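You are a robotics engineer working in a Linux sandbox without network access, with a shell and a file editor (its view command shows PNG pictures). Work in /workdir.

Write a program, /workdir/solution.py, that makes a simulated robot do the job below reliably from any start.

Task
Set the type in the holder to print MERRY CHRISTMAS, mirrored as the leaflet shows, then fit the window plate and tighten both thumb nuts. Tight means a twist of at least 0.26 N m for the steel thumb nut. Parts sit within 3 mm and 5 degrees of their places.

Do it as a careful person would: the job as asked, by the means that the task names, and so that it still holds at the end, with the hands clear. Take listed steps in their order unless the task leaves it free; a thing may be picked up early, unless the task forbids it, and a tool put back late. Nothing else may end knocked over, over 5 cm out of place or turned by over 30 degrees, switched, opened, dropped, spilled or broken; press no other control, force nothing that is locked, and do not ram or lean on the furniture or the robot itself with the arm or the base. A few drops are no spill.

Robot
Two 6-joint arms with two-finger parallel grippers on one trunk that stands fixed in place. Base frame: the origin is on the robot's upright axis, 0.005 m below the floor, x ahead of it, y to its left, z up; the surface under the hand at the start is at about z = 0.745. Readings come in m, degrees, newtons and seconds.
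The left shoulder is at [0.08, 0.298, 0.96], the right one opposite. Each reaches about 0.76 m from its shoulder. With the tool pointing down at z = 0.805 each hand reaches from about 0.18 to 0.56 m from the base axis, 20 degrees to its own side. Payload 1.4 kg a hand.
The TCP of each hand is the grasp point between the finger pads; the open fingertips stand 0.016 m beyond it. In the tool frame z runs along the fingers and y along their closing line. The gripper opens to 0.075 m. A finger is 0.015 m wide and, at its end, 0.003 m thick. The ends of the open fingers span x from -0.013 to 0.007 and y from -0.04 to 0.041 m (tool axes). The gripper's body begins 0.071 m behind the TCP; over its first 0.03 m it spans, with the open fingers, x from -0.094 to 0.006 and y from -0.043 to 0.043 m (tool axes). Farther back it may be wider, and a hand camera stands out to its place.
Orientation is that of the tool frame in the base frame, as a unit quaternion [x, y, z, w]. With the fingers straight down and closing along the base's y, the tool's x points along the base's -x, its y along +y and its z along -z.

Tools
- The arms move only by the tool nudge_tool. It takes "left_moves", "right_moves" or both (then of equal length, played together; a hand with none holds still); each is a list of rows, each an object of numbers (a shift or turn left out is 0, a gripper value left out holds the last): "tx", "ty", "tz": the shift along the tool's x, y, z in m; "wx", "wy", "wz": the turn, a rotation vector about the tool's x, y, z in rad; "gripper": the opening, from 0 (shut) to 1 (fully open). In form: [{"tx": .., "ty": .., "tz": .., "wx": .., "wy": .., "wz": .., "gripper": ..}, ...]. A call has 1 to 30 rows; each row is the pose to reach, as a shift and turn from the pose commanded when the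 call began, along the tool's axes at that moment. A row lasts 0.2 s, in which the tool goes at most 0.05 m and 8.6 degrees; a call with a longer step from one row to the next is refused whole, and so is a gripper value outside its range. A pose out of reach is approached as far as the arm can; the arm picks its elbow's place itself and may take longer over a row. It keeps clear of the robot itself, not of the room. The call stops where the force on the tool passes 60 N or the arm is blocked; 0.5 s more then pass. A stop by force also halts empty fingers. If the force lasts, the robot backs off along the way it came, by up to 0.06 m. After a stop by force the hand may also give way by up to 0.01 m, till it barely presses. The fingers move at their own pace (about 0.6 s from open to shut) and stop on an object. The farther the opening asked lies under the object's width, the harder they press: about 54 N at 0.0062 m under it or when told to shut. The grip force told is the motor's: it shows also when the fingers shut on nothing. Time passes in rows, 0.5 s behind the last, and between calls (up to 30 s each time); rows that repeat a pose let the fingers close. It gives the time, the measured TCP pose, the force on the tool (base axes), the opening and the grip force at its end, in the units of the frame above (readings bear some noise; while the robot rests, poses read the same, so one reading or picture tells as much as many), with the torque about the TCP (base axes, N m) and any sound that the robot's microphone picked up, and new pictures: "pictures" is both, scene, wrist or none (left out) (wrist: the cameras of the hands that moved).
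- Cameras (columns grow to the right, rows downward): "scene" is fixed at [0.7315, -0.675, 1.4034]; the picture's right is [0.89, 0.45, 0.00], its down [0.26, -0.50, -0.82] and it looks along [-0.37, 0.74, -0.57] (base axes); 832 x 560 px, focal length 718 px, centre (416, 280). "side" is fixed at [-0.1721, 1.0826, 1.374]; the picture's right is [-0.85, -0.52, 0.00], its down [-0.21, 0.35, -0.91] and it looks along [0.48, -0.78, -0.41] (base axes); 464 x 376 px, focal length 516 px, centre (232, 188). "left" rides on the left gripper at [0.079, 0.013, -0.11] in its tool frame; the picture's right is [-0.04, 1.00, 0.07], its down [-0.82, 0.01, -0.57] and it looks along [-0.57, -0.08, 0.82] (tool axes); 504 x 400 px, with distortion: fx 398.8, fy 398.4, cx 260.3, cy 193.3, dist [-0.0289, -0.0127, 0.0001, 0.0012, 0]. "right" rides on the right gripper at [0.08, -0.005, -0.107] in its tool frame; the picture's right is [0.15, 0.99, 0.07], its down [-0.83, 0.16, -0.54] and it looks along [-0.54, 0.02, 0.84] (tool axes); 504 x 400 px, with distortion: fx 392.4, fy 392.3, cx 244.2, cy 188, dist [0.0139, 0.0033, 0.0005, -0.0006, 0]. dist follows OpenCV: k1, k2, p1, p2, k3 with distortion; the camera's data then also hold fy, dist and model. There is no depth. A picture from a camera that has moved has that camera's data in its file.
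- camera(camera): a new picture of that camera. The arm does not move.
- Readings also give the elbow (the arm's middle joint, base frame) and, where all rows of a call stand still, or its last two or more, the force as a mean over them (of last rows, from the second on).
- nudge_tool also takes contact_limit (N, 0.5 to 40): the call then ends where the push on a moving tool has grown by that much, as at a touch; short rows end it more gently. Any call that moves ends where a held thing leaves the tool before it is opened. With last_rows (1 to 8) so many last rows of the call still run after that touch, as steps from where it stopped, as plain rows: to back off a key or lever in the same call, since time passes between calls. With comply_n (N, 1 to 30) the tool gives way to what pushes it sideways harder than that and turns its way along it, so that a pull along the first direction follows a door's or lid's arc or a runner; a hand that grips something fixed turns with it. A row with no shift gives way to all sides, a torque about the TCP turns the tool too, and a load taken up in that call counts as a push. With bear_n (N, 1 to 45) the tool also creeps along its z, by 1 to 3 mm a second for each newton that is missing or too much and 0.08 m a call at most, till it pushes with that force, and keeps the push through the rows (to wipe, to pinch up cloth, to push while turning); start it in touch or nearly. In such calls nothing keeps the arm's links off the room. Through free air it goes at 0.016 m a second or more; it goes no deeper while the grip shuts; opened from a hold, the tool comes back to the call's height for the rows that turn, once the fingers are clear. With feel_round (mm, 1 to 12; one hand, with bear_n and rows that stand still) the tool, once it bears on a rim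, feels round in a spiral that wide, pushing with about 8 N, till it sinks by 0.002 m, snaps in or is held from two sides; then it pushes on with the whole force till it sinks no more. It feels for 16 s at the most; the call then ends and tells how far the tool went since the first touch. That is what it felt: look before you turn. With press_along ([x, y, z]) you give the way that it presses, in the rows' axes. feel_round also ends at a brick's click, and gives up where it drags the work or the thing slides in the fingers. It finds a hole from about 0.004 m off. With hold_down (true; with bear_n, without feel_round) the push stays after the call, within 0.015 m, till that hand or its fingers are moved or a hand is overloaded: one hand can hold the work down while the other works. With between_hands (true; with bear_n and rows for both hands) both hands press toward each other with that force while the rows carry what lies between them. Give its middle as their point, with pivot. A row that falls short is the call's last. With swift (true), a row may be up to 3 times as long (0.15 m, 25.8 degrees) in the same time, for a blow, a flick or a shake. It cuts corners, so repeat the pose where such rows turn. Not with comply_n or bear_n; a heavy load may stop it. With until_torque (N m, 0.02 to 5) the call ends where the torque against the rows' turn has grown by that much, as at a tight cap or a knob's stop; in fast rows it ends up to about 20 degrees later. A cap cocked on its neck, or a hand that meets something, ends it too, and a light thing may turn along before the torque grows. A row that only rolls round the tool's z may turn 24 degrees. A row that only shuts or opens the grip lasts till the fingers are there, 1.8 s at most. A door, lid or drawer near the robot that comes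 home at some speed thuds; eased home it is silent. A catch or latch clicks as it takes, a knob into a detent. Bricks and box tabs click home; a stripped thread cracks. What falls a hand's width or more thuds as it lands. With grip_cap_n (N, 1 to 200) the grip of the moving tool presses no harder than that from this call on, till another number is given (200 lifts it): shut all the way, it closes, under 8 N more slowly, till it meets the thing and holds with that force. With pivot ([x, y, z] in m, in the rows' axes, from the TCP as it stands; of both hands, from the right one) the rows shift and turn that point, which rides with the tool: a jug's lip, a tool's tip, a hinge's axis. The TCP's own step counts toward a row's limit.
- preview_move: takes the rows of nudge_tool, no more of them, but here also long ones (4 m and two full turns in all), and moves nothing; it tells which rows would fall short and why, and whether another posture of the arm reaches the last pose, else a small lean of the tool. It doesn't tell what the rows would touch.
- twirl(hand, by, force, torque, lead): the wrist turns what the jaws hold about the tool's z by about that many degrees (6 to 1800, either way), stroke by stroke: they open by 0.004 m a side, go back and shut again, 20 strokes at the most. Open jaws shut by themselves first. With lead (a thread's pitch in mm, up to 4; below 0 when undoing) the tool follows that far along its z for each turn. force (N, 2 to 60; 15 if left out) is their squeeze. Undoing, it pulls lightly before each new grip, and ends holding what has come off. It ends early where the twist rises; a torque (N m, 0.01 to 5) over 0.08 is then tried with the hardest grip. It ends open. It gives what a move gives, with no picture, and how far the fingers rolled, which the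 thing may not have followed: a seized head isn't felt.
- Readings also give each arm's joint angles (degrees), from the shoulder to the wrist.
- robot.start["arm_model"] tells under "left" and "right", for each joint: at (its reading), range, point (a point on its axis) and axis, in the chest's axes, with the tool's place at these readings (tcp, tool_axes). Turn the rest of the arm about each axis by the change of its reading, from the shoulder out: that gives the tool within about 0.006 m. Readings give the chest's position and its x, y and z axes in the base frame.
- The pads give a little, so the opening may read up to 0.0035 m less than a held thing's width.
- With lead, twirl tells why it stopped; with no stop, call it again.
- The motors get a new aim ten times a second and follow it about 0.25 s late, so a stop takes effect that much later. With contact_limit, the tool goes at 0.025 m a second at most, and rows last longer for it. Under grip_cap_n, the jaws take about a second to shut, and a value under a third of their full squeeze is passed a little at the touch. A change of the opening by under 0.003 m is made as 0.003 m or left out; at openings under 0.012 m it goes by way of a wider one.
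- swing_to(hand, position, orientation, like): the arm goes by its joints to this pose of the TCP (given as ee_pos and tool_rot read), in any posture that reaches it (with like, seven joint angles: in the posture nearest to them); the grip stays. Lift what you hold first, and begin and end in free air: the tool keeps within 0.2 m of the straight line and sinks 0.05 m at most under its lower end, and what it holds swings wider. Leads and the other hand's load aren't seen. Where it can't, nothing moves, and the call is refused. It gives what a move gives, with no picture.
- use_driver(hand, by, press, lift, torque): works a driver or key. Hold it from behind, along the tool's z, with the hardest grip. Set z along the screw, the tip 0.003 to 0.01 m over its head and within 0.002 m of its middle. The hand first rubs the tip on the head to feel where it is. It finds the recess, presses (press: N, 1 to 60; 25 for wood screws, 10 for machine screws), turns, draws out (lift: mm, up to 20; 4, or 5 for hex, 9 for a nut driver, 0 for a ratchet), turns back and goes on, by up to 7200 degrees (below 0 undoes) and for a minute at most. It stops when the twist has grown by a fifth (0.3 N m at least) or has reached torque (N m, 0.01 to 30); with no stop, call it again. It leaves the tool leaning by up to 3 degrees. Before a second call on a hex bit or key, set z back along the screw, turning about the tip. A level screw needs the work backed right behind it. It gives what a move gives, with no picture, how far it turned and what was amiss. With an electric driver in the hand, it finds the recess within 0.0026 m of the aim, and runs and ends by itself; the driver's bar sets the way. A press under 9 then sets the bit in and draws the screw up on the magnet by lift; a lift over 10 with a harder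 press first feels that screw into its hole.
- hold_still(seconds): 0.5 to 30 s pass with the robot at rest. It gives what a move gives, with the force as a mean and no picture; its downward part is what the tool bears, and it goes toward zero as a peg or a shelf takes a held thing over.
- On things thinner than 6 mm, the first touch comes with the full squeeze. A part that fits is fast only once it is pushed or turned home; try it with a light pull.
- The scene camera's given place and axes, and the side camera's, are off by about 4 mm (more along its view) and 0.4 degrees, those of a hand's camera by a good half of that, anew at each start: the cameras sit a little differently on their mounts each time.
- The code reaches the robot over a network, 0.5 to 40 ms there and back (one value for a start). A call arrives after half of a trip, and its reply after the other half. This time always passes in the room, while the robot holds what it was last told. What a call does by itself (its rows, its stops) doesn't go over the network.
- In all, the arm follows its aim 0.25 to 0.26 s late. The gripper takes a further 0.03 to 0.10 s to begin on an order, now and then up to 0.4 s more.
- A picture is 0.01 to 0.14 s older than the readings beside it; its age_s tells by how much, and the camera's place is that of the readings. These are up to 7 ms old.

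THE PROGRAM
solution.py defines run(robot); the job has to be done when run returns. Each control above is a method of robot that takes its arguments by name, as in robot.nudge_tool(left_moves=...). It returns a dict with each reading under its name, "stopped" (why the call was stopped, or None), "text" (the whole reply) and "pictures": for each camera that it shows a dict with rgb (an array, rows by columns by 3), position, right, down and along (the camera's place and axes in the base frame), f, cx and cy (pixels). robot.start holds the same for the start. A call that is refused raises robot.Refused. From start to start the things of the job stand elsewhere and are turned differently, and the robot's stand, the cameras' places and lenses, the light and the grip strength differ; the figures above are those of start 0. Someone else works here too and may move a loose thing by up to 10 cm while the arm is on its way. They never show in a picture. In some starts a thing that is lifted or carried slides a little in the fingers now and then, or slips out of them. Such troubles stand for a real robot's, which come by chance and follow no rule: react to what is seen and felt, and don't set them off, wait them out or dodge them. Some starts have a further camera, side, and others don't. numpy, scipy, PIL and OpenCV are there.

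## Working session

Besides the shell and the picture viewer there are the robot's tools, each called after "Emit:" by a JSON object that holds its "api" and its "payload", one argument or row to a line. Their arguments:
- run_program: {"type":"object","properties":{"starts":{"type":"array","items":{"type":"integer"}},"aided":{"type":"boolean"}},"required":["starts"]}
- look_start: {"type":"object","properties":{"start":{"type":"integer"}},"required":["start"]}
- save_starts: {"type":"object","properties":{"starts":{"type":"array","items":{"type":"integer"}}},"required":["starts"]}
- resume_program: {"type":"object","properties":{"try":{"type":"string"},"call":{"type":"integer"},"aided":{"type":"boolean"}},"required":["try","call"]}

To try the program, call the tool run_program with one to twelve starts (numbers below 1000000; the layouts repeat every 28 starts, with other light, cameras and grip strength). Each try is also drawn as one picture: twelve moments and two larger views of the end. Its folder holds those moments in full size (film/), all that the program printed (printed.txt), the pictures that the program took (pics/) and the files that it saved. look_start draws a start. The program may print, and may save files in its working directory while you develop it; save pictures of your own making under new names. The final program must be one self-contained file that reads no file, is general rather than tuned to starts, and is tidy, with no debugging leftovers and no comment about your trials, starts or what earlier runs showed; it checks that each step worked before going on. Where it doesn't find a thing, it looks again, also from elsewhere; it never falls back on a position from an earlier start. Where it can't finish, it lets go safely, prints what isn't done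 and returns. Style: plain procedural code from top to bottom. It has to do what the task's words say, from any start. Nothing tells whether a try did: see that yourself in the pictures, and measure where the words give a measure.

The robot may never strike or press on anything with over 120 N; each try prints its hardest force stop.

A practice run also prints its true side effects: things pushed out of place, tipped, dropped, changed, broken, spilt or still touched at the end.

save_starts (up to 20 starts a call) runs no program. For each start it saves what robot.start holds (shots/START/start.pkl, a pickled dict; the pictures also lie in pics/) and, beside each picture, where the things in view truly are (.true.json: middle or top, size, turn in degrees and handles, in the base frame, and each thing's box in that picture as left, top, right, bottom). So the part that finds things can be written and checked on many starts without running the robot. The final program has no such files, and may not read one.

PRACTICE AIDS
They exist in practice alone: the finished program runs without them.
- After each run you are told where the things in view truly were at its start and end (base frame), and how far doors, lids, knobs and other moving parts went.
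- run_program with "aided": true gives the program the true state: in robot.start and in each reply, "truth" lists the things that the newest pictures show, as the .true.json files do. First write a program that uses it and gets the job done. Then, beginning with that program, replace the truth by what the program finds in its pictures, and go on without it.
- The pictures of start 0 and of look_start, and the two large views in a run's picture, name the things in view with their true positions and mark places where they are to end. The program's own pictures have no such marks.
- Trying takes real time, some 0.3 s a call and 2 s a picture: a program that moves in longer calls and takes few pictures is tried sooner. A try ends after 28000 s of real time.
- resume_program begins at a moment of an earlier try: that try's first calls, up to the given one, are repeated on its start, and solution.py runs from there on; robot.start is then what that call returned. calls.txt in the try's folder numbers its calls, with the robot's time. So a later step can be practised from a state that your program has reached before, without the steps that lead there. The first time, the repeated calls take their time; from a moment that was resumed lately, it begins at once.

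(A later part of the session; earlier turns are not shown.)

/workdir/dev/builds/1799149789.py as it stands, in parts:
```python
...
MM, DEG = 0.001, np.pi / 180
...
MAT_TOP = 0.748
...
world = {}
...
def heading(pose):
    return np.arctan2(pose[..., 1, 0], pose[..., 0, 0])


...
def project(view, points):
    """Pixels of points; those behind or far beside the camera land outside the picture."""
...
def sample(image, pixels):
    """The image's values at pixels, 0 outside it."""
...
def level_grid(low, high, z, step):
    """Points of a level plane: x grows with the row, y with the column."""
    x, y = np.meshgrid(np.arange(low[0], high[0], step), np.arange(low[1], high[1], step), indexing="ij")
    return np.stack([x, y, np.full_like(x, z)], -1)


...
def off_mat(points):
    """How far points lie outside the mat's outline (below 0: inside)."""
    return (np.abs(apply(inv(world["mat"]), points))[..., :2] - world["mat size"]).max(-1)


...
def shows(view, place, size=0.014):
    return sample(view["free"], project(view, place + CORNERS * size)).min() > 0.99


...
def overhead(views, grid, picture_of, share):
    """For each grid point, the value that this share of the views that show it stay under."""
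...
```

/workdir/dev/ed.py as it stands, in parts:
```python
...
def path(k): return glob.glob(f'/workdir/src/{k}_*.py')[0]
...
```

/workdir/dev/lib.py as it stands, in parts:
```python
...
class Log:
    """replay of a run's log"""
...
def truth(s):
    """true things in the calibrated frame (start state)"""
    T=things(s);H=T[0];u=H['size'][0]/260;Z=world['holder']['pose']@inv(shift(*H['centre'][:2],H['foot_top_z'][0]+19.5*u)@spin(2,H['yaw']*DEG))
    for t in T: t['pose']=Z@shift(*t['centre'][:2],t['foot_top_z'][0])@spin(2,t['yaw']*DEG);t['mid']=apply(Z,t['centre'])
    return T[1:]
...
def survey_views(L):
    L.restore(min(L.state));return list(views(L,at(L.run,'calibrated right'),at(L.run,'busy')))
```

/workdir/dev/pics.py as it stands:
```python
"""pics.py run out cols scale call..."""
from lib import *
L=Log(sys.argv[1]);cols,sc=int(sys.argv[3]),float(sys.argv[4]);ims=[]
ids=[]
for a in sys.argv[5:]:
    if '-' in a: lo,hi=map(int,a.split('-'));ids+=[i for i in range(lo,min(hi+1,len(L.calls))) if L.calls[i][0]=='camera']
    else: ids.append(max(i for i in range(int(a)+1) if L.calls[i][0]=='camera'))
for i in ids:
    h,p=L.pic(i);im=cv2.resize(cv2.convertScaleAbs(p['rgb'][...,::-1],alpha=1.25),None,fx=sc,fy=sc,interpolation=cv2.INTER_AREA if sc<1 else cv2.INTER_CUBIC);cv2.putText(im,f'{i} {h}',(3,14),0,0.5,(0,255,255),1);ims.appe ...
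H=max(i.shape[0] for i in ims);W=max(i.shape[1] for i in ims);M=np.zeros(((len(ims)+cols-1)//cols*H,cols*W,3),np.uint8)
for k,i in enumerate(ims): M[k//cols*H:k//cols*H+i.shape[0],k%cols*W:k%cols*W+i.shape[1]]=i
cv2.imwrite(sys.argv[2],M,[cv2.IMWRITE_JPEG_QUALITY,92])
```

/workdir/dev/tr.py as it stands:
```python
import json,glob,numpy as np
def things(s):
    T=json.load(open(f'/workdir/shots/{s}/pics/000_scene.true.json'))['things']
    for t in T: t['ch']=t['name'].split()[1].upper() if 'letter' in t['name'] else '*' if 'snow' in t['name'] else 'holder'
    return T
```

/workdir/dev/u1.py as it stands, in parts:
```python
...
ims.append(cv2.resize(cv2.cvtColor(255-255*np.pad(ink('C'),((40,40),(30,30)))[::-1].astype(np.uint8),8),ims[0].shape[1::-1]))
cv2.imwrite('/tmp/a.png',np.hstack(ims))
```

```bash
cd /workdir; cat src/a_head.py src/b_geometry.py src/c_motion.py; cat dev/lib.py
```

```text
"""Set the type MERRY CHRISTMAS in its holder, fit the window plate and tighten both thumb nuts."""
import contextlib
import functools
import itertools

import cv2
import numpy as np
from numpy.lib.stride_tricks import sliding_window_view
from numpy.linalg import inv, norm
from scipy.optimize import least_squares
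from scipy.spatial.transform import Rotation

MM, DEG = 0.001, np.pi / 180

# The far and the near row, each from the robot's right to its left, as the leaflet shows them. * is a snowflake.
ROWS = ("*MERRY*", "CHRISTMAS")
EITHER_WAY = "I*"
# The twist of a tight nut, the most that the wrist's friction adds to its reading, and the reading to aim for, in N m.
TIGHT, ROLL_FRICTION, FIRM = 0.26, 0.17, 0.58

# The robot. Both arms are reckoned with the same joint signs, from an upright upper arm and a level forearm.
HANDS = ("left", "right")
OTHER = {"left": "right", "right": "left"}
SIDE = {"left": 1, "right": -1}
SHOULDER = {hand: np.array([0.06, 0.3 * SIDE[hand], 0.96]) for hand in HANDS}
JOINT_AXES = (2, 1, 1, 1, 0, 2)
LINKS = np.array([[0.02, 0, 0], [0, 0, 0.264], [0.245, 0, 0.06], [0, 0, -0.074], [0, 0, 0], [-0.044, 0, -0.1663]])
JOINT_RANGE = np.array([[-140, -86, -71, -176, -86, -116], [140, 116, 83, -4, 86, 116]]) * DEG
JOINT_ZEROS = np.array([0, 0, 90, 90, 90, 0])
JOINT_SIGNS = {hand: np.array([-side, 1, 1, 1, side, side]) for hand, side in SIDE.items()}
STRAIGHT_ELBOW = -76.2 * DEG
LINK_MASS = (0, 1.3, 1.0, 0.45, 0.4, 0.6)
LINK_CENTRE = np.array([[0, 0, 0], [0, 0, 0.13], [0.12, 0, 0.03], [0.04, 0, -0.074], [0, 0, -0.035], [0, 0, -0.076]])
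SAG = np.array([0, 0.06, -0.03, 0.55, 0.75, 0]) * DEG
PLAY = np.array([0.14, 0, 0, 0, 0, 0]) * DEG
LAG = np.array([0.1, 0.1, 0.07, 0.26, 0.27, 0.26])
FRICTION = np.array([0.6, 0.55, 0.55, 0.87, 0.93, 0.9]) * DEG
LOAD_FRICTION = np.array([0, 0.12, 0.1, 0, 0, 0]) * DEG
DROOP = np.array([0, -0.029, -0.025, 0, 0, 0]) * DEG
STIFFNESS = np.array([70, 60, 70, 5, 5, 5])
ERROR_SPREAD = np.r_[0.003, 0.003, 0.012, np.array([0.2, 0.3, 0.6, 0.3, 0.4, 0.6, 4, 3, 4]) * DEG, [0.25] * 6]
MOUNT_SPREAD = np.repeat((0.002, 0.25 * DEG), 3)
FULL_OPENING, GAPE = 0.075, 0.014
TIP, PADS = np.array([0, 0, 0.016]), np.array([-0.002, 0, 0.016])
WEIGHTS = {"block": 0.06, "nut": 0.4, "plate": 1.3}

# The work is reckoned in a frame in which the mat's top has this height; each arm is calibrated to that frame.
MAT_TOP = 0.748
TABLE_TOP = MAT_TOP - 0.008
TRAVEL_HEIGHT = MAT_TOP + 0.09

arms = {}
world = {}


class Unfinished(Exception):
    """A step of the job could not be done."""


# ---------------------------------------------------------------- geometry

def turn(vector):
    """Rotation matrices of rotation vectors."""
    vector = np.asarray(vector, float)
    return Rotation.from_rotvec(vector.reshape(-1, 3)).as_matrix().reshape(vector.shape[:-1] + (3, 3))


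def turn_vector(matrix):
    return Rotation.from_matrix(matrix).as_rotvec()


def shift(x=0.0, y=0.0, z=0.0):
    """Poses (4 x 4) of plain shifts."""
    xyz = np.stack(np.broadcast_arrays(x, y, z), -1)
    pose = np.zeros(xyz.shape[:-1] + (4, 4)) + np.eye(4)
    pose[..., :3, 3] = xyz
    return pose


def spin(axis, angle):
    """Poses (4 x 4) of plain turns about axis 0, 1 or 2."""
    a, b = (axis + 1) % 3, (axis + 2) % 3
    pose = np.zeros(np.shape(angle) + (4, 4)) + np.eye(4)
    pose[..., a, a] = pose[..., b, b] = np.cos(angle)
    pose[..., b, a] = np.sin(angle)
    pose[..., a, b] = -np.sin(angle)
    return pose


def pose_of(position, axes):
    pose = np.eye(4)
    pose[:3, :3], pose[:3, 3] = axes, position
    return pose


def displaced(pose, step):
    """The pose shifted by step[:3] and turned about its own origin by step[3:]."""
    return pose_of(pose[:3, 3] + step[:3], turn(step[3:]) @ pose[:3, :3])


def offset(pose, start):
    """The step that displaces start to pose."""
    return np.r_[pose[:3, 3] - start[:3, 3], turn_vector(pose[:3, :3] @ start[:3, :3].T)]


def apply(pose, points):
    return np.asarray(points) @ pose[:3, :3].T + pose[:3, 3]


def heading(pose):
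    return np.arctan2(pose[..., 1, 0], pose[..., 0, 0])


def wrap(angle, period=2 * np.pi):
    return (angle + period / 2) % period - period / 2


def tool_pose(position, yaw, pitch):
    """Fingers down, closing across the direction yaw and leaning along it by pitch."""
    return shift(*position) @ spin(2, yaw) @ spin(1, np.pi - pitch)


# ---------------------------------------------------------------- the arms' kinematics

def joint_frames(hand, q):
    """The frame of each of the six joints, and last that of the tool."""
    frames, pose = [], shift(*SHOULDER[hand])
    for j in range(6):
        pose = pose @ spin(JOINT_AXES[j], q[..., j])
        frames.append(pose)
        pose = pose @ shift(*LINKS[j])
    return frames + [pose @ spin(1, np.pi)]


def forward(hand, q):
    return joint_frames(hand, q)[-1]


def jacobian(hand, q, point=(0, 0, 0)):
    """Shift and turn of a point of the tool for each joint's turn."""
    frames = joint_frames(hand, q)
    axes = np.stack([frame[..., :3, axis] for frame, axis in zip(frames, JOINT_AXES)], -1)
    levers = (frames[-1] @ np.r_[point, 1])[..., :3, None] - np.stack([frame[..., :3, 3] for frame in frames[:6]], -1)
    return np.concatenate([np.cross(axes, levers, axis=-2), axes], -2)


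def inverse(hand, pose):
    """Joint angles of tool poses; for one that is too far the arm is all but straight."""
    axes = pose[..., :3, :3] * [-1, 1, -1]
    wrist = pose[..., :3, 3] - axes @ LINKS[5] - SHOULDER[hand]
    azimuth = np.arctan2(wrist[..., 1], wrist[..., 0])
    local = spin(2, -azimuth)[..., :3, :3] @ axes
    pitch = np.arctan2(local[..., 0, 2], local[..., 2, 2])
    side = -np.arcsin(np.clip(local[..., 1, 2], -1, 1))
    roll = np.arctan2(local[..., 1, 0], local[..., 1, 1])
    out = np.hypot(wrist[..., 0], wrist[..., 1]) - LINKS[0, 0] - LINKS[3, 2] * np.sin(pitch)
    up = wrist[..., 2] - LINKS[3, 2] * np.cos(pitch)
    upper, fore = LINKS[1, 2], norm(LINKS[2])
    cosine = (out ** 2 + up ** 2 - upper ** 2 - fore ** 2) / (2 * upper * fore)
    bend = np.arccos(np.clip(cosine, -1, np.cos(2 * DEG)))
    lift = np.arctan2(out, up) - np.arctan2(fore * np.sin(bend), upper + fore * np.cos(bend))
    elbow = bend - np.arctan2(LINKS[2, 0], LINKS[2, 2])
    return np.stack([azimuth, lift, elbow, pitch - lift - elbow, side, roll], -1)


def weight_torque(hand, q):
    """Roughly what the arm's own weight asks of each joint."""
    frames = joint_frames(hand, q)
    torque, mass, moment = np.zeros(np.shape(q)), 0.0, 0.0
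    for j in range(5, 0, -1):
        mass += LINK_MASS[j]
        moment = moment + LINK_MASS[j] * (frames[j] @ np.r_[LINK_CENTRE[j], 1])[..., :2]
        lever, axis = moment - mass * frames[j][..., :2, 3], frames[j][..., :2, JOINT_AXES[j]]
        torque[..., j] = 9.81 * (lever[..., 0] * axis[..., 1] - lever[..., 1] * axis[..., 0])
    return torque


def joint_errors(hand, q, errors):
    """What the joints are off by besides their fixed offsets: their sag, and a correction in the readings that
    makes up for the wrist's offsets at the tool and fades as the elbow straightens."""
    correction = np.array([0.227 * errors[9], -0.19 * errors[10], 0.0035 - 0.035 * errors[9], 0, -0.6 * DEG, 0])
    step = correction + np.zeros(np.shape(q))
    step[..., :3] += np.cross(correction[3:], forward(hand, q)[..., :3, 3] - [0.5, 0, MAT_TOP])
    change = np.linalg.solve(jacobian(hand, q), step[..., None])[..., 0]
    change *= 8 * DEG / np.maximum(np.abs(change).max(-1, keepdims=True), 8 * DEG)
    return change + SAG * (1 + errors[12:18]) * weight_torque(hand, q)


def true_pose(hand, q, errors):
    """Where the tool truly is at the readings q. errors: of the arm's base (6), joints (6) and sag (6)."""
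    q = q + errors[6:12]
    return base_error(errors) @ forward(hand, q + joint_errors(hand, q, errors))


def base_error(errors):
    return displaced(shift(0.5, 0, MAT_TOP), errors[:6]) @ shift(-0.5, 0, -MAT_TOP)


def readings_for(hand, pose, rounds=4):
    """The joint readings at which the tool truly has these poses, and their room to the limits."""
    errors = arms[hand]["errors"]
    true = q = inverse(hand, inv(base_error(errors)) @ pose)
    for _ in range(rounds):
        q = true - joint_errors(hand, np.clip(q, *JOINT_RANGE), errors)
    q = q - errors[6:12]
    room = np.minimum(q - JOINT_RANGE[0], JOINT_RANGE[1] - q).min(-1)
    return q, np.minimum(room, true[..., 2] - JOINT_RANGE[0, 2])


# ---------------------------------------------------------------- the hands' shape

def finger_points():
    """Points all over one finger, from its inner face at y = 0."""
    points = []
    for depth in np.r_[0:32:4, 34:91:8] * MM:
        flare = np.interp(depth, (0, 0.03, 0.05, 0.06, 0.066), (0.0055, 0.033, 0.054, 0.072, 0.094))
        thickness = np.interp(depth, (0, 0.028, 0.07), (0.002, 0.007, 0.022))
        points += [(x, y, TIP[2] - depth) for x in np.linspace(-flare, 0.006, 4 + int(flare / 0.011))
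                   for y in (0, thickness)]
    return np.array(points)


FINGER = finger_points()
CORNERS = np.array(list(itertools.product((-1, 1), repeat=3)))
CAMERA_BODY = np.vstack([CORNERS * 0.577, np.eye(3), -np.eye(3)]) * [0.014, 0.02, 0.014] + [0.008, 0, -0.02]
GRIPPER_BODY = CORNERS * [0.05, 0.043, 0.015] - [0.044, 0, 0.086]


def fingers(width):
    return [(FINGER + [0, width / 2, 0]) * [1, side, 1] for side in (1, -1)]


def hand_points(hand, width):
    return np.vstack(fingers(width) + [arms[hand]["camera"][:3, 3] + CAMERA_BODY, GRIPPER_BODY])


def hand_places(hand, poses, width):
    return hand_points(hand, width) @ np.swapaxes(poses[..., :3, :3], -1, -2) + poses[..., None, :3, 3]


def body_room(hand, q):
    """How far the hand, taken as three balls, is from the robot's pedestal and from its shoulder."""
    x, y, z, _ = np.moveaxis(forward(hand, q) @ [[-0.014, 0.088, -0.042], [0] * 3, [-0.02, -0.125, -0.077], [1] * 3], -2, 0)
    pedestal = norm(np.maximum([x - 0.158, np.abs(y) - 0.43, z - 0.853], 0), axis=0)
    shoulder = norm([x - SHOULDER[hand][0], y - SHOULDER[hand][1], np.maximum(z - 0.967, 0)], axis=0) - 0.065
    return (np.minimum(pedestal, shoulder) - [0.052, 0.021, 0.076]).min(-1)


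def lowest(hand, poses, width=FULL_OPENING):
    return (poses[..., 2, :3] @ hand_points(hand, width).T).min(-1) + poses[..., 2, 3]


# ---------------------------------------------------------------- moving

def take_readings(reply):
    for hand in HANDS:
        arm = arms[hand]
        q = (np.delete(reply[hand + "_joint angles"], 2) - JOINT_ZEROS) * DEG * JOINT_SIGNS[hand]
        slope = jacobian(hand, q)[:3]
        miss = reply[hand + "_ee_pos"] - forward(hand, q)[:3, 3]
        arm["q"] = arm["links"] = q + slope.T @ np.linalg.solve(slope @ slope.T + 0.01 * np.eye(3), miss)
        arm["width"] = reply[hand + "_gripper_width"]
        arm["held"] = arm.get("held") if arm["width"] > 0.002 else None
    return reply


def tool(hand):
    return true_pose(hand, arms[hand]["links"], arms[hand]["errors"])


def swing(hand, pose):
    """Go to a pose as the motors read it, with the elbow up; this also makes the commanded pose known."""
    aim = inverse(hand, pose)
    take_readings(world["robot"].swing_to(hand=hand, position=pose[:3, 3].tolist(),
                                          orientation=Rotation.from_matrix(pose[:3, :3]).as_quat().tolist(),
                                          like=np.insert(aim / DEG * JOINT_SIGNS[hand] + JOINT_ZEROS, 2, 0).tolist()))
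    arms[hand].update(command=pose, aim=aim, unsure=False)


def eased(rows):
    """The aims after the first, with more between them where the elbow is nearly straight and would jump."""
    for last, row in zip(rows, rows[1:]):
        bend = max(min(last[2], row[2]) - STRAIGHT_ELBOW, 3 * DEG)
        parts = 1 + int(np.abs(row - last).max() / (0.12 * bend)) * (bend < 14 * DEG)
        yield from np.linspace(last, row, parts + 1)[1:]


def command(hand, joint_rows, width=None, **options):
    """Give the motors a list of aims, one for each row."""
    arm, poses = arms[hand], []
    if arm["unsure"]:
        with contextlib.suppress(world["robot"].Refused):
            swing(hand, arm["command"])
    for pose in forward(hand, np.array(list(eased([arm["aim"], *joint_rows])))):
        last = poses[-1] if poses else arm["command"]
        step = offset(pose, last)
        parts = 1 + int(max(norm(step[:3]) / 0.049, norm(step[3:]) / (8.4 * DEG)))
        poses += [displaced(last, step * (k + 1) / parts) for k in range(parts)]
    while poses:
        back, rows = inv(arm["command"]), []
        while poses and len(rows) < 30:
            step = offset(back @ poses[0], np.eye(4))
            if norm(step[3:]) > 3.05:
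                break
            rows.append(dict(zip(("tx", "ty", "tz", "wx", "wy", "wz"), step.round(7).tolist())))
            arm["command"] = poses.pop(0)
        if width is not None:
            rows[0]["gripper"] = float(np.clip(width / FULL_OPENING, 0, 1))
        reply = take_readings(world["robot"].nudge_tool(**{hand + "_moves": rows}, **options))
        if reply["stopped"] or "out of reach" in reply["text"] or arm["q"][2] < STRAIGHT_ELBOW:
            arm["held"] = None if "left the tool" in str(reply["stopped"]) else arm["held"]
            for one in HANDS if reply["stopped"] else [hand]:
                q = arms[one]["q"] + max(-68 * DEG - arms[one]["q"][2], 0) * np.array([0, -0.55, 1, -0.45, 0, 0])
                arms[one].update(command=forward(one, q), aim=q, unsure=True)
            return reply
    arm["aim"] = np.array(joint_rows[-1])
    return reply


def dead_band(hand, q):
    """The middle and the half width of the band of aims in which friction keeps each joint still."""
    arm, load = arms[hand], weight_torque(hand, q)
    back, forth = arm["drag"]
    middle = DROOP * load + (back + forth) / 2
    if arm["held"]:
        middle += WEIGHTS[arm["held"]["kind"]] * jacobian(hand, q, arm["hold"][:3, 3])[..., 2, :] / STIFFNESS
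    return middle, FRICTION + LOAD_FRICTION * np.abs(load) + (forth - back) / 2


def follow(hand, path, width=None):
    """Lead the joints along a path, one point a row, aiming ahead by their friction and lag."""
    path = np.vstack([arms[hand]["q"], path])
    speed = np.gradient(np.vstack([path[0], path, path[-1]]), axis=0)[1:-1] / 0.2
    middle, friction = dead_band(hand, path)
    rows = path + middle + friction * np.tanh(speed / (0.1 * DEG)) + LAG * speed
    return command(hand, np.clip(np.vstack([rows, path[-1] + middle[-1]]), *JOINT_RANGE), width)


def grip(hand, width, force=200):
    """Open or shut the fingers while the arm stays as it is."""
    command(hand, [arms[hand]["aim"]] * 3, width, grip_cap_n=force)
    return arms[hand]["width"]


def press(hand, force, twist=0.0):
    """Have the motors press the fingers' ends down and twist them clockwise. Gives the twist that is then read."""
    arm = arms[hand]
    torque = jacobian(hand, arm["q"], PADS).T @ (0, 0, -force, 0, 0, -twist)
    middle, friction = dead_band(hand, arm["q"])
    aim = arm["q"] + middle + torque / STIFFNESS + friction * np.tanh(torque / 0.2)
    return command(hand, [*np.linspace(arm["aim"], aim, 4)[1:], aim])[hand + "_ft_torque"][2]


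def miss_of(hand, links, goal, point):
    there = shift(*point)
    return offset(goal @ there, true_pose(hand, links, arms[hand]["errors"]) @ there)


def step_to(hand, goal, slack, point=TIP, pace=0.006, width=None):
    """One short move. The big joints stick and slip, so it uses as few of them as the slack allows.

    slack: how far the point may end off sideways and in height, and the tool in tilt and in yaw."""
    arm, allowed = arms[hand], np.repeat(slack, (2, 1, 2, 1))
    for big in ((), (1,), (0,), (0, 1), (1, 2), (0, 1, 2)):
        joints, links = list(big) + [3, 4, 5], arm["links"].copy()
        for _ in range(3):
            slope = jacobian(hand, links + arm["errors"][6:12], point)[:, joints] / allowed[:, None]
            pull = slope.T @ (miss_of(hand, links, goal, point) / allowed)
            links[joints] += np.linalg.solve(slope.T @ slope + 100 * np.eye(len(joints)), pull)
        if np.abs(miss_of(hand, links, goal, point) / allowed).max() < 0.8:
            break
    change = links - arm["links"]
    start, moving = arm["q"], np.abs(change) > 0.03 * DEG
    target = np.clip(np.where(moving, links, start), *JOINT_RANGE)
    rows = 1 + int(max(norm(miss_of(hand, arm["links"], goal, point)[:3]), 0.1 * np.abs(change).max()) / pace)
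    follow(hand, np.linspace(start, target, rows + 1)[1:], width)
    return target - start, arm["q"] - start


def steer(hand, goal, slack, point=TIP, tries=6, touching=False):
    """Bring the tool to a pose close by. What it learns of the joints' friction is kept unless it touches something."""
    arm, drag = arms[hand], arms[hand]["drag"]
    for count in range(tries + 1):
        there = np.all(np.abs(miss_of(hand, arm["links"], goal, point)) < np.repeat(slack, (2, 1, 2, 1)))
        dbg("   steer", miss_of(hand, arm["links"], goal, point) / np.repeat((MM, DEG), 3))
        if there or count == tries:
            arm["drag"] = drag if touching else arm["drag"]
            return there
        wanted, got = step_to(hand, goal, slack, point)
        short = np.clip(wanted - got, -0.4 * DEG, 0.4 * DEG) * [wanted < -0.05 * DEG, wanted > 0.05 * DEG]
        arm["drag"] = np.clip(arm["drag"] + 0.3 * short, -0.6 * DEG, 0.6 * DEG)


def ramp(count):
    """How much of a move is done after each row, for one that takes so many rows at full speed."""
    rows = np.arange(int(count) + 3)
    progress = np.cumsum(np.minimum(np.minimum(rows + 1, rows[::-1] + 0.4), 3))
    return progress / progress[-1]


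def raised(hand, pose):
    """The pose lifted clear of everything on the table; far out, it also comes a little nearer."""
    lift = max(TRAVEL_HEIGHT - lowest(hand, pose), 0)
    inward = (SHOULDER[hand] - pose[:3, 3]) * [1, 1, 0]
    poses = shift(*(np.linspace(0, lift, 6)[:, None] * inward / norm(inward) + [0, 0, lift]).T) @ pose
    return poses[np.minimum(readings_for(hand, poses)[1], 10 * DEG).argmax()]


def travel(hand, goal, width=None):
    """Up, across above the things, and down to the goal. The arm coasts on through the play of its first joint."""
    arm, start = arms[hand], tool(hand)
    up = readings_for(hand, np.linspace(start, raised(hand, start), 4))[0]
    down = readings_for(hand, np.linspace(raised(hand, goal), goal, 4))[0]
    across = np.linspace(up[-1], down[0], 12)[1:-1]
    poses = true_pose(hand, across, arm["errors"])
    points = hand_places(hand, poses, FULL_OPENING)
    if arm["held"]:
        points = np.hstack([points, [apply(pose @ arm["hold"], arm["held"]["shape"]["corners"]) for pose in poses]])
    lift = np.maximum(TRAVEL_HEIGHT - points[..., 2], 1.3 * (0.015 - leaflet_room(points)) if "leaflet" in world else 0)
    across[:, 1] -= np.maximum(lift / np.maximum(norm((points - SHOULDER[hand])[..., :2], axis=2), 0.2), 0).max(1)
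    path = np.clip(np.vstack([arm["q"], up[1:], across, down]), *JOINT_RANGE)
    poses = forward(hand, path)
    steps = np.array([offset(b, a) for a, b in zip(poses, poses[1:])])
    effort = np.max([norm(steps[:, :3] / [0.04, 0.04, 0.02], axis=1), norm(steps[:, 3:], axis=1) / (6.5 * DEG),
                     np.abs(np.diff(path, axis=0)).max(1) / (8 * DEG)], axis=0)
    effort = np.r_[0, np.cumsum(effort + 1e-6)]
    progress = effort[-1] * ramp(effort[-1])
    follow(hand, np.array([np.interp(progress, effort, joint) for joint in path.T]).T, width)
    arm.update(links=arm["q"] + PLAY * np.tanh((path[-1] - path[0]) / (5 * DEG)), drag=0.6 * arm["drag"])


def rest_pose(hand):
    return tool_pose((0.24, 0.53 * SIDE[hand], 0.92), 40 * DEG * SIDE[hand], 10 * DEG)


def work_with(hand):
    """Get the other hand out of the way."""
    other = OTHER[hand]
    if norm(offset(rest_pose(other), tool(other))[:3]) > 0.05:
        travel(other, rest_pose(other))


def wake(robot):
    world.clear()
    world.update(robot=robot, unit=1.03 * MM, things=[], reserved=[], failed=[], searches=0)
    for hand in HANDS:
        picture = robot.start["pictures"][hand]
        axes = Rotation.from_matrix(np.c_[picture["right"], picture["down"], picture["along"]]).as_matrix()
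        read = pose_of(robot.start[hand + "_ee_pos"], Rotation.from_quat(robot.start[hand + "_tool_rot"]).as_matrix())
        mount = inv(read) @ pose_of(picture["position"], axes)
        arms[hand] = {"mount": mount, "camera": mount, "errors": np.zeros(18), "drag": np.zeros((2, 6)),
                      "optics": optics_of(picture)}
    for hand in HANDS:
        swing(hand, rest_pose(hand))
    take_readings(robot.hold_still(seconds=0.5))


import os;os.environ['OMP_NUM_THREADS']=os.environ['OPENBLAS_NUM_THREADS']='1'
import glob,sys,pickle,time
for _f in sorted(glob.glob('/workdir/src/*.py')): exec(compile(open(_f).read(),_f,'exec'))
from plot import panel,grid
from tr import things
np.set_printoptions(precision=2,suppress=True,linewidth=170)
def oldviews(s):
    import gridfit
    M,log=gridfit.load(f'/workdir/runs/007_start{s}/log.pkl');P=pickle.load(open(f'/workdir/dev/P{s}.pkl','rb'));V=[]
    for i,(t,R) in P.items():
        v=view_of(log[i]['pictures'][log[i]['h']],pose_of(t,R));v['hand']=log[i]['h'];v['log']=log[i];V.append(v)
    return V
def draw(view,items,zoom=2,centre=None,half=None,gain=1.3):
    im=view['rgb'];o=np.zeros(2)
    if centre is not None:
        c=project(view,np.array(centre,float)).round();o=c-half;im=cv2.getRectSubPix(im.astype(np.uint8),(2*half+1,2*half+1),tuple(map(float,c)))
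    im=cv2.convertScaleAbs(cv2.resize(im,None,fx=zoom,fy=zoom,interpolation=cv2.INTER_CUBIC).clip(0,255),alpha=gain)[...,::-1].copy()
    for k,(sh,pose,*cov) in enumerate(items):
        e=in_sight(view,sh,pose,*cov)
        for p in (project(view,apply(pose,e[:,:3]))-o+.5)*zoom-.5: cv2.circle(im,tuple((p*16).round().astype(int).tolist()),14,[(0,255,0),(255,0,255),(0,255,255),(255,255,0)][k%4],-1,cv2.LINE_AA,4)
    return im
class Log:
    """replay of a run's log"""
    def __init__(s,run):
        if not os.path.isdir(f'/workdir/runs/{run}'): run=os.path.basename(sorted(glob.glob(f'/workdir/runs/*_start{run}'))[-1])
        s.run=run;s.start,s.calls,s.state=pickle.load(open(f'/workdir/runs/{run}/log.pkl','rb'))
    def pic(s,i):
        (h,p),=s.calls[i][2]['pictures'].items();return h,dict(p,rgb=s.dec(p['rgb']))
    def dec(s,b): return cv2.imdecode(np.fromfile(f'/workdir/runs/{s.run}/pics.bin',np.uint8,b[1],offset=b[0]) if isinstance(b,tuple) else b,1)
    def restore(s,i):
        a,w=pickle.loads(s.state[i]);arms.update(a);world.update(w)
def dbg(*a): print(*['%.3g'%x if isinstance(x,(float,np.floating)) else x for x in a])
def mark(*a): pass
class Stub:
    def __init__(s,L): s.L=L;s.start=dict(L.start,pictures={k:dict(p,rgb=L.dec(p['rgb'])) for k,p in L.start['pictures'].items()})
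    def swing_to(s,**k): return s.start
    hold_still=nudge_tool=swing_to
    def camera(s,camera): return {'pictures':dict([s.L.pic(s.i)])}
def views(L,lo=0,hi=10**9):
    R=world['robot']=Stub(L)
    for i,(n,k,r) in enumerate(L.calls[:hi]):
        if i<lo-12 or isinstance(r,str): continue
        if 'left_ee_pos' in r: take_readings(r)
        if n=='camera' and i>=lo and k['camera'] in HANDS: R.i=i;yield dict(look(k['camera']),i=i)
def truth(s):
    """true things in the calibrated frame (start state)"""
    T=things(s);H=T[0];u=H['size'][0]/260;Z=world['holder']['pose']@inv(shift(*H['centre'][:2],H['foot_top_z'][0]+19.5*u)@spin(2,H['yaw']*DEG))
    for t in T: t['pose']=Z@shift(*t['centre'][:2],t['foot_top_z'][0])@spin(2,t['yaw']*DEG);t['mid']=apply(Z,t['centre'])
    return T[1:]
def at(run,pat,n=0):
    import re
    return int([l for l in open(f'/workdir/runs/{run}/dbg.txt') if re.search(pat,l)][n].split(']')[0][1:])
def survey_views(L):
    L.restore(min(L.state));return list(views(L,at(L.run,'calibrated right'),at(L.run,'busy')))
```

```bash
cd /workdir; cat src/f_calibrate.py src/o_run.py; cat dev/r3.py
```

```text
# ---------------------------------------------------------------- calibrating the arms on the holder

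def viewpoints(hand, point, distances, leans, yaws):
    """Tool poses within reach that show the point in the free upper part of the picture, with their joint angles."""
    arm = arms[hand]
    line = sight_lines(dict(arm["optics"], pose=arm["camera"]), (252, 90))[0]
    azimuth = np.arctan2(*(point - SHOULDER[hand])[1::-1])
    distance, lean, yaw = np.array(list(itertools.product(distances, leans, yaws))).T
    seen = arm["camera"][:3, 3] + distance[:, None] * line / norm(line)
    poses = shift(*point) @ spin(2, azimuth) @ spin(1, -lean) @ spin(2, yaw - azimuth) @ spin(1, np.pi) @ shift(*-seen.T)
    q, room = readings_for(hand, poses)
    good = (room > 4 * DEG) & (q[:, 2] > -58 * DEG) & (lowest(hand, poses) > MAT_TOP + 0.055) & (body_room(hand, q) > 0.025)
    return poses[good], q[good]


def holder_by_colour(view):
    """Roughly where a wooden oblong lies on the green mat, and how well (0 to 1) it stands out."""
    grid = level_grid((0.22, -0.42), (0.8, 0.42), MAT_TOP + 0.015, 0.004)
    pixels = project(view, grid)
    free, tint = sample(view["free"], pixels), redness(sample(view["rgb"], pixels))
    greenest = np.percentile(tint, 5)
    wood, mat = free * (tint > greenest + 0.22), free * (tint < greenest + 0.12)
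    patch, best = level_grid((-0.18, -0.18), (0.181, 0.181), 0, 0.004), (0, None)
    for yaw, unit in itertools.product(np.arange(-135, -44, 3) * DEG, np.array([0.92, 1, 1.08, 1.16]) * MM):
        beyond = (np.abs(apply(spin(2, -yaw), patch))[..., :2] / unit - [131, 46]).max(2)
        inside, ring = np.float32(beyond < 0), np.float32((beyond > 0) & (beyond < 16))
        score = cv2.filter2D(wood, -1, inside / inside.sum()) * cv2.filter2D(mat, -1, ring / ring.sum())
        if score.max() >= best[0]:
            x, y, _ = grid.reshape(-1, 3)[score.argmax()]
            best = (score.max(), shift(x, y, MAT_TOP + HOLDER_HEIGHT * world["unit"]) @ spin(2, yaw))
    return best


def fit_holder(view, shape, guess, covers=()):
    """Fit the holder in one view near a guess. Gives the merit, the pose and its information matrix."""
    shifts, trials = square_shifts(0.014, 0.002), []
    sparse, spread = dict(shape, edges=shape["edges"][::3]), np.repeat((0.02, 0.08), 3)
    for yaw in (0, -3 * DEG, 3 * DEG):
        start = guess @ spin(2, yaw)
        for pose in (start, shift(*shifts[merits([view], sparse, start, shifts, covers).argmax()]) @ start):
            pose = fit([view], sparse, pose, spread, (14, 9, 6, 4), covers)[0]
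            slides = np.arange(-0.07, 0.07, 0.001)[:, None] * pose[:3, 0]
            pose = shift(*slides[merits([view], shape, pose, slides, covers).argmax()]) @ pose
            pose, information = fit([view], shape, pose, spread, (4, 2.5, 1.5), covers)
            trials.append((merit([view], shape, pose, covers), pose, information + np.diag(spread ** -2)))
        score, pose, information = max(trials, key=lambda trial: trial[0])
        if score > 0.6:
            break
    dbg("sight", score, offset(pose, guess) / np.repeat((MM, DEG), 3))
    return score, pose, information


def sight_holder(view, guess):
    """The holder's pose as seen from a camera, for the calibration, or None."""
    score, pose, information = fit_holder(view, holder_shape(world["unit"]), guess)
    if score < 0.53:
        return None
    scatter = 3 * inv(information) + np.diag(np.repeat((0.5 * MM, 0.08 * DEG), 3) ** 2)
    seen = inv(view["pose"]) @ pose
    seen[:3, 3] /= world["unit"]
    return {"hand": view["hand"], "links": view["links"], "seen": seen, "weight": inv(np.linalg.cholesky(scatter))}


def adjust_arms():
    """Find the arms' and cameras' errors and the holder's place and size that explain all sightings of it."""
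    hands = [hand for hand in HANDS if any(sighting["hand"] == hand for sighting in world["sightings"])]
    data = {hand: [np.array([sighting[key] for sighting in world["sightings"] if sighting["hand"] == hand])
                   for key in ("links", "seen", "weight")] for hand in hands}
    start = world["holder"]["pose"]

    def misfit(x):
        world["unit"] = unit = (1.03 + 0.05 * x[3]) * MM
        holder = shift(*start[:2, 3] + 0.1 * x[:2], MAT_TOP + HOLDER_HEIGHT * unit) @ spin(2, heading(start) + x[2])
        world["holder"]["pose"], misses = holder, [x]
        for hand, own in zip(hands, x[4:].reshape(-1, 24)):
            arm, (links, seen, weight) = arms[hand], data[hand]
            arm["errors"] = own[:18] * ERROR_SPREAD
            arm["camera"] = displaced(arm["mount"], own[18:] * MOUNT_SPREAD)
            camera = true_pose(hand, links, arm["errors"]) @ arm["camera"]
            places = (camera @ (seen[:, :, 3:] * [[unit], [unit], [unit], [1]]))[:, :3, 0] - holder[:3, 3]
            turns = turn_vector((camera @ seen)[:, :3, :3] @ holder[:3, :3].T)
            miss = (weight @ np.c_[places, turns][..., None])[..., 0]
            misses.append((miss / (1 + (miss ** 2).sum(1, keepdims=True) / 25) ** 0.25).ravel())
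        return np.concatenate(misses)

    misses = misfit(least_squares(misfit, np.zeros(4 + 24 * len(hands)), method="lm", ftol=1e-3).x)
    return norm(misses[4 + 24 * len(hands):].reshape(-1, 6), axis=1)


def find_holder(hand):
    """Look about for the holder with an arm that is not calibrated yet."""
    known = [world["holder"]["pose"][:2, 3]] if "holder" in world else []
    for x, y in known + [(0.53, 0), (0.53, -0.15), (0.53, 0.15), (0.43, 0), (0.63, 0)]:
        aim = np.array([x, y, MAT_TOP])
        for distance in (0.4, 0.34):
            poses, _ = viewpoints(hand, aim, [distance], np.arange(10, 51, 10) * DEG, [0])
            if not len(poses):
                break
            travel(hand, poses[0], FULL_OPENING)
            view = look(hand)
            score, guess = holder_by_colour(view)
            dbg("colour", score, guess[:2, 3], heading(guess) / DEG)
            sighting = score > 0.5 and sight_holder(view, guess)
            if sighting:
                world.setdefault("holder", {"kind": "holder", "pose": guess})
                return sighting
            if score < 0.1:
                break
            aim = guess[:3, 3]
    raise Unfinished("the type holder was not found")


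def calibrate(hand):
    """Look at the holder from postures that differ as much as possible. Tells whether the sightings agree."""
    work_with(hand)
    world["sightings"].append(find_holder(hand))
    misses, holder = adjust_arms(), world["holder"]
    poses, joints = viewpoints(hand, holder["pose"][:3, 3], (0.23, 0.3, 0.38), np.arange(-10, 41, 10) * DEG,
                               heading(holder["pose"]) + np.arange(-10, 191, 20) * DEG)
    safe = (lowest(hand, poses) > TRAVEL_HEIGHT) & (poses[:, 0, 3] < holder["pose"][0, 3] + 0.03)
    poses, joints = poses[safe], joints[safe] * [3, 1, 1, 1.5, 2, 1]
    chosen = [joints[:, 5].argmin()]
    for _ in range(8):
        chosen.append(norm(joints[:, None] - joints[chosen], axis=2).min(1).argmax())
    for view in tour(hand, poses[chosen]):
        sighting = sight_holder(view, holder["pose"])
        if sighting:
            world["sightings"].append(sighting)
            misses = adjust_arms()
    dbg("calibrated", hand, misses, world["unit"] / MM, "\n", arms[hand]["errors"][:3] / MM, arms[hand]["errors"][3:12] / DEG, offset(arms[hand]["camera"], arms[hand]["mount"]) / np.repeat((MM, DEG), 3))
    return sum(miss < 8 for miss, sighting in zip(misses, world["sightings"]) if sighting["hand"] == hand) > 6


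# ---------------------------------------------------------------- the job

def find_parts():
    for _ in range(3):
        world["sightings"] = []
        if all(calibrate(hand) for hand in HANDS):
            survey()
            dbg("FOUND", "".join(t["sign"] or "?" for t in things_of("block")), len(things_of("nut")), world["plate"]["merit"])
            return
    raise Unfinished("the arms could not be calibrated")


def clear_hands():
    """Put down whatever is held, open the fingers and take both hands away from the work."""
    for hand in HANDS:
        if arms[hand]["held"]:
            set_aside(hand)
        elif lowest(hand, tool(hand)) < TRAVEL_HEIGHT - 0.02:
            let_go(hand, 0.006)
    for hand in HANDS:
        travel(hand, rest_pose(hand))


def run(robot):
    steps = [("finding the parts", find_parts), ("setting the type", set_type), ("fitting the plate", fit_plate),
             ("tightening the thumb nuts", tighten_nuts)]
    wake(robot)
    try:
        while steps:
            steps[0][1]()
            mark(steps[0][0])
            print("Done:", steps.pop(0)[0])
    except (Unfinished, robot.Refused) as trouble:
        print(f"Not done: {', '.join(name for name, _ in steps)} ({trouble})")
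    clear_hands()


def run(robot):
    wake(robot)
    find_parts();mark('found')
    rad=distance_out
    hard=lambda:sorted([t for t in likeliest('block')[:16]+likeliest('nut')[:2] if rad(t)>0.64],key=lambda t:(t['kind'],-rad(t)))
    say=lambda:' '.join('%s r%.0f t%.0f;'%(t['sign'] or t['kind'],rad(t)/MM,np.arccos(min(t['pose'][2,2],1))/DEG) for t in hard())
    print(len(things_of('block')),len(things_of('nut')),say());n=0
    while hard() and n<16 and make_ready(hard()): n+=1
    got=sorted(t['sign'] or '?' for t in things_of('block'))
    print(n,'moves, left:',say(),'ALL' if got==sorted(''.join(ROWS)) else ''.join(got),len(things_of('nut')),'failed',len(world['failed']))
    H=world['holder'];P=H['pose'];relocate(H,shift(-0.05,0.07)@P@spin(2,0.3));see_holder();print('holder again',(offset(H['pose'],P)/np.repeat((MM,DEG),3)).round(1))
```

```bash
cd /workdir/dev; cat > w1.py <<'E'
from lib import *
import lib
L=Log('048_start139');V=survey_views(L);print(len(V))
T=truth(139) if os.path.exists('/workdir/shots/139') else None
p=np.array([0.211,-0.083,MAT_TOP+0.012])
print(world['holder']['pose'][:2,3], world['mat'][:2,3], heading(world['mat'])/DEG, world['mat size'])
g=level_grid((0.1,-0.6),(0.9,0.6),MAT_TOP+0.012,0.002)
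cnt=0
for v in V:
    lines,pix=v['pose'][:3,3]-g,project(v,g)
    good=(sample(v['free'],pix)>0.99)&(norm(lines,axis=-1)<1.9*lines[...,2]);cnt=cnt+good
    l=v['pose'][:3,3]-p
    if shows(v,p,0):print(v['i'],project(v,p),norm(l)/l[2])
rgb=np.stack([np.nan_to_num(overhead(V,g,lambda v:v['rgb'][...,c],0.5)) for c in (2,1,0)],-1)
busy=np.nan_to_num(overhead(V,g,clutter,0.3))
im=np.vstack([rgb[::-1,::-1],np.repeat((cnt*40)[::-1,::-1,None],3,2),np.repeat((busy*600)[::-1,::-1,None],3,2)]).clip(0,255).astype(np.uint8)
cv2.imwrite('/tmp/a.png',im)
E
python w1.py; grep -n "inspected\|busy\|FIND" ../runs/048_start139/dbg.txt | head -40
```

```text
33
[0.49 0.  ] [0.52 0.  ] -92.92072296142578 [0.34 0.15]
53 [334.81   9.73] 1.0399673954165034
77 [132.46  92.1 ] 1.1804726324190207
100 [158.43  86.35] 1.236883851797861
27:[111]   busy [0.52 0.51 0.5  0.49 0.47 0.47 0.47 0.46 0.46 0.45 0.45 0.36 0.32 0.31 0.31 0.3  0.24 0.1  0.09]
47:[111]   busy [0.47 0.32 0.3  0.24 0.19 0.16 0.1  0.09]
56:[111]   busy [0.47 0.32 0.3  0.24 0.19 0.16 0.1  0.09]
59:[117]   inspected [252.  40. 760.] ('block', 'R', np.float64(0.6669220386027649), array([245.21,  36.85, 754.69]), np.float64(0.37889883143918557))
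60:[117]   busy [0.32 0.3  0.24 0.19 0.16 0.11 0.1  0.09]
64:[126]   inspected [ 672. -236.  760.] ('block', None, np.float64(0.5918994158419506), array([ 692.78, -240.79,  751.8 ]), np.float64(99.82254016496596))
65:[126]   busy [0.3  0.24 0.19 0.16 0.11 0.1  0.09]
68:[132]   inspected [ 504. -216.  760.] ('nut', None, np.float64(0.8501478306851221), array([ 503.42, -212.48,  754.46]), np.float64(0.06791696221840195))
69:[132]   busy [0.24 0.19 0.16 0.11 0.1  0.09]
73:[139]   inspected [680. 184. 760.] ('nut', None, np.float64(0.5393797984116289), array([687.51, 190.12, 752.84]), np.float64(44.328267660002005))
74:[139]   busy [0.19 0.16 0.11 0.1  0.09]
78:[147]   inspected [ 352. -316.  760.] None
82:[154]   inspected [280.  84. 760.] None
86:[160]   inspected [228.  16. 760.] None
90:[167]   inspected [676. 320. 760.] None
94:[175]   inspected [ 636. -340.  760.] None
95:[175] FIND ALL AGAIN
96:[246]   busy [0.52 0.45 0.44 0.44 0.43 0.43 0.43 0.42 0.41 0.41 0.4  0.36 0.36 0.32 0.29 0.28 0.27 0.12 0.12 0.09 0.09]
118:[246]   busy [0.41 0.32 0.29 0.27 0.12 0.12 0.1  0.09 0.09 0.09 0.08]
130:[246]   busy [0.41 0.32 0.29 0.27 0.12 0.12 0.1  0.09 0.09 0.09 0.08]
133:[252]   inspected [248.  40. 760.] ('block', 'R', np.float64(0.6116374306279351), array([245.16,  36.74, 755.14]), np.float64(0.46765165906896006))
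134:[252]   busy [0.32 0.29 0.27 0.12 0.12 0.1  0.09 0.09 0.09 0.08]
138:[261]   inspected [ 668. -244.  760.] ('block', None, np.float64(0.5556322214554767), array([ 692.64, -240.06,  751.68]), np.float64(99.18307789346028))
139:[261]   busy [0.29 0.27 0.12 0.12 0.1  0.09 0.09 0.09 0.08]
142:[267]   inspected [ 504. -216.  760.] ('nut', None, np.float64(0.8459541931516951), array([ 503.28, -212.58,  754.91]), np.float64(0.07605080283308456))
143:[267]   busy [0.27 0.12 0.12 0.1  0.09 0.09 0.09 0.08]
146:[274]   inspected [680. 184. 760.] ('nut', None, np.float64(0.6694858025246002), array([686.58, 191.69, 752.59]), np.float64(44.955486394373736))
147:[274]   busy [0.12 0.12 0.1  0.09 0.09 0.09 0.08]
151:[282]   inspected [ 640. -340.  760.] None
155:[290]   inspected [388. 340. 760.] None
159:[298]   inspected [ 340. -328.  760.] None
163:[306]   inspected [660. 336. 760.] None
167:[312]   inspected [276.  80. 760.] None
171:[319]   inspected [780. 256. 760.] None
175:[325]   inspected [588. 292. 760.] None
```

View /tmp/a.png

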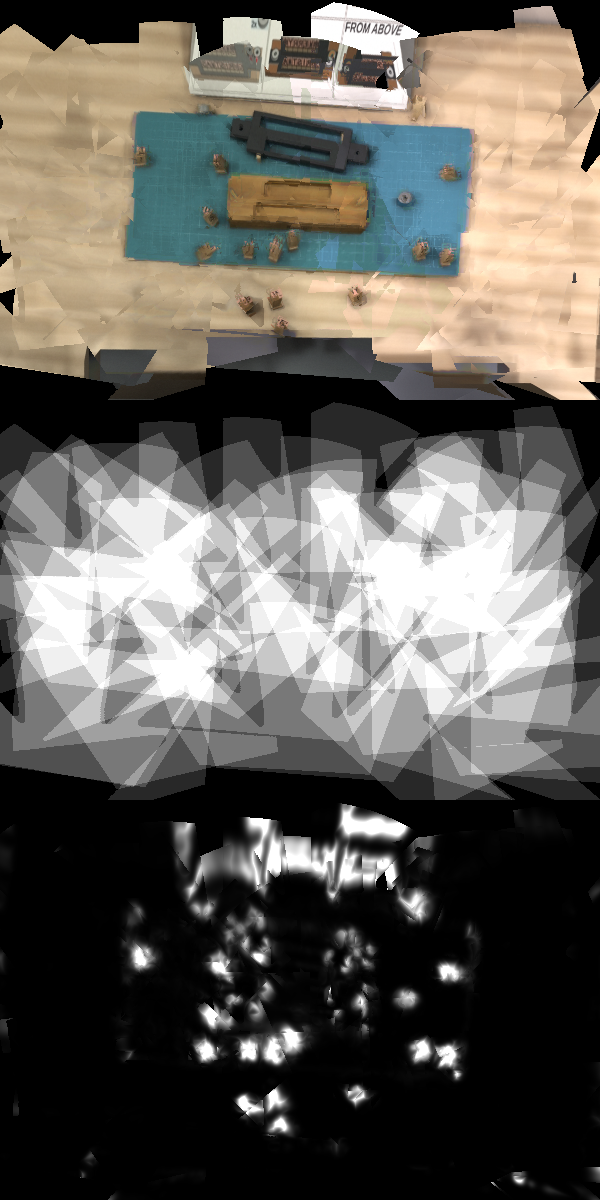

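```bash
cd /workdir; ls runs/048_start139; ls shots | tr '\n' ' '; cat runs/048_start139/printed.txt; cd dev; python pics.py 048_start139 /tmp/a.png 3 1 53 77 100; grep -rl "0.211" ../runs/048_start139 --include=*.txt --include=*.json | head
```

```text
calls.txt
cov.txt
dbg.txt
film
film.png
log.pkl
pics
pics.bin
printed.txt
solution.py
0 1 10 1005 11 12 13 14 15 16 17 18 19 2 20 21 22 23 24 25 26 27 28 3 4 49 5 52 6 7 8 9 15 2 
0 moves, left:  **?ACEHMMRRRSTY 2 failed 0
holder again [-0.6 -0.8  0.2 -0.   0.  -0.3]
real 485 cpu 39 MB 368
../runs/048_start139/pics/095_right.json
```

View /tmp/a.png

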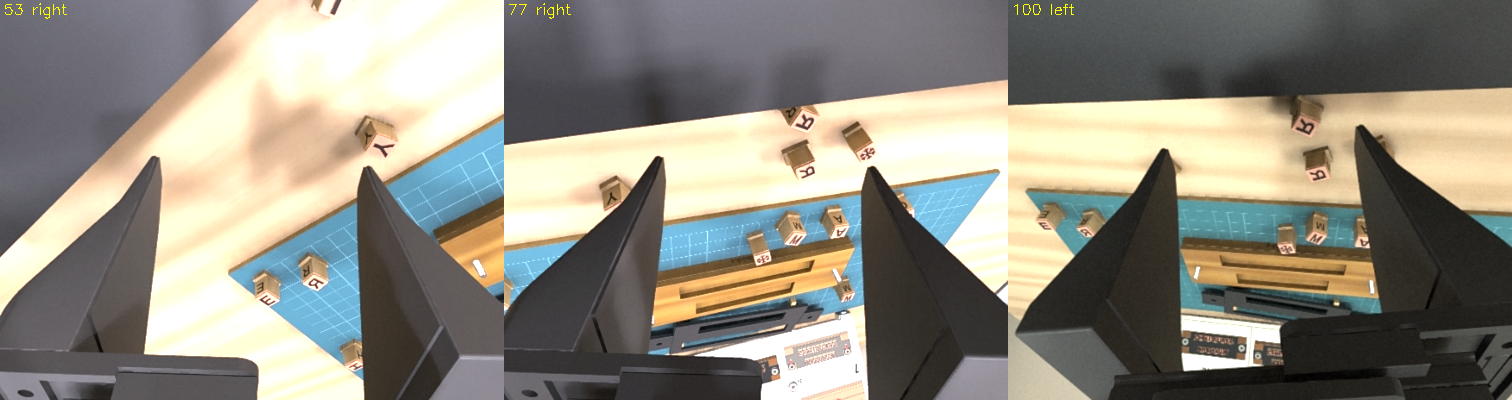

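Emit:
{"api": "save_starts", "payload": {
  "starts": [139,111]
}}

```text
shots/139: start.pkl, pics/000_scene.true.json, pics/000_right.true.json, pics/000_left.true.json, pics/000_side.true.json
shots/111: start.pkl, pics/000_scene.true.json, pics/000_right.true.json, pics/000_left.true.json, pics/000_side.true.json
```

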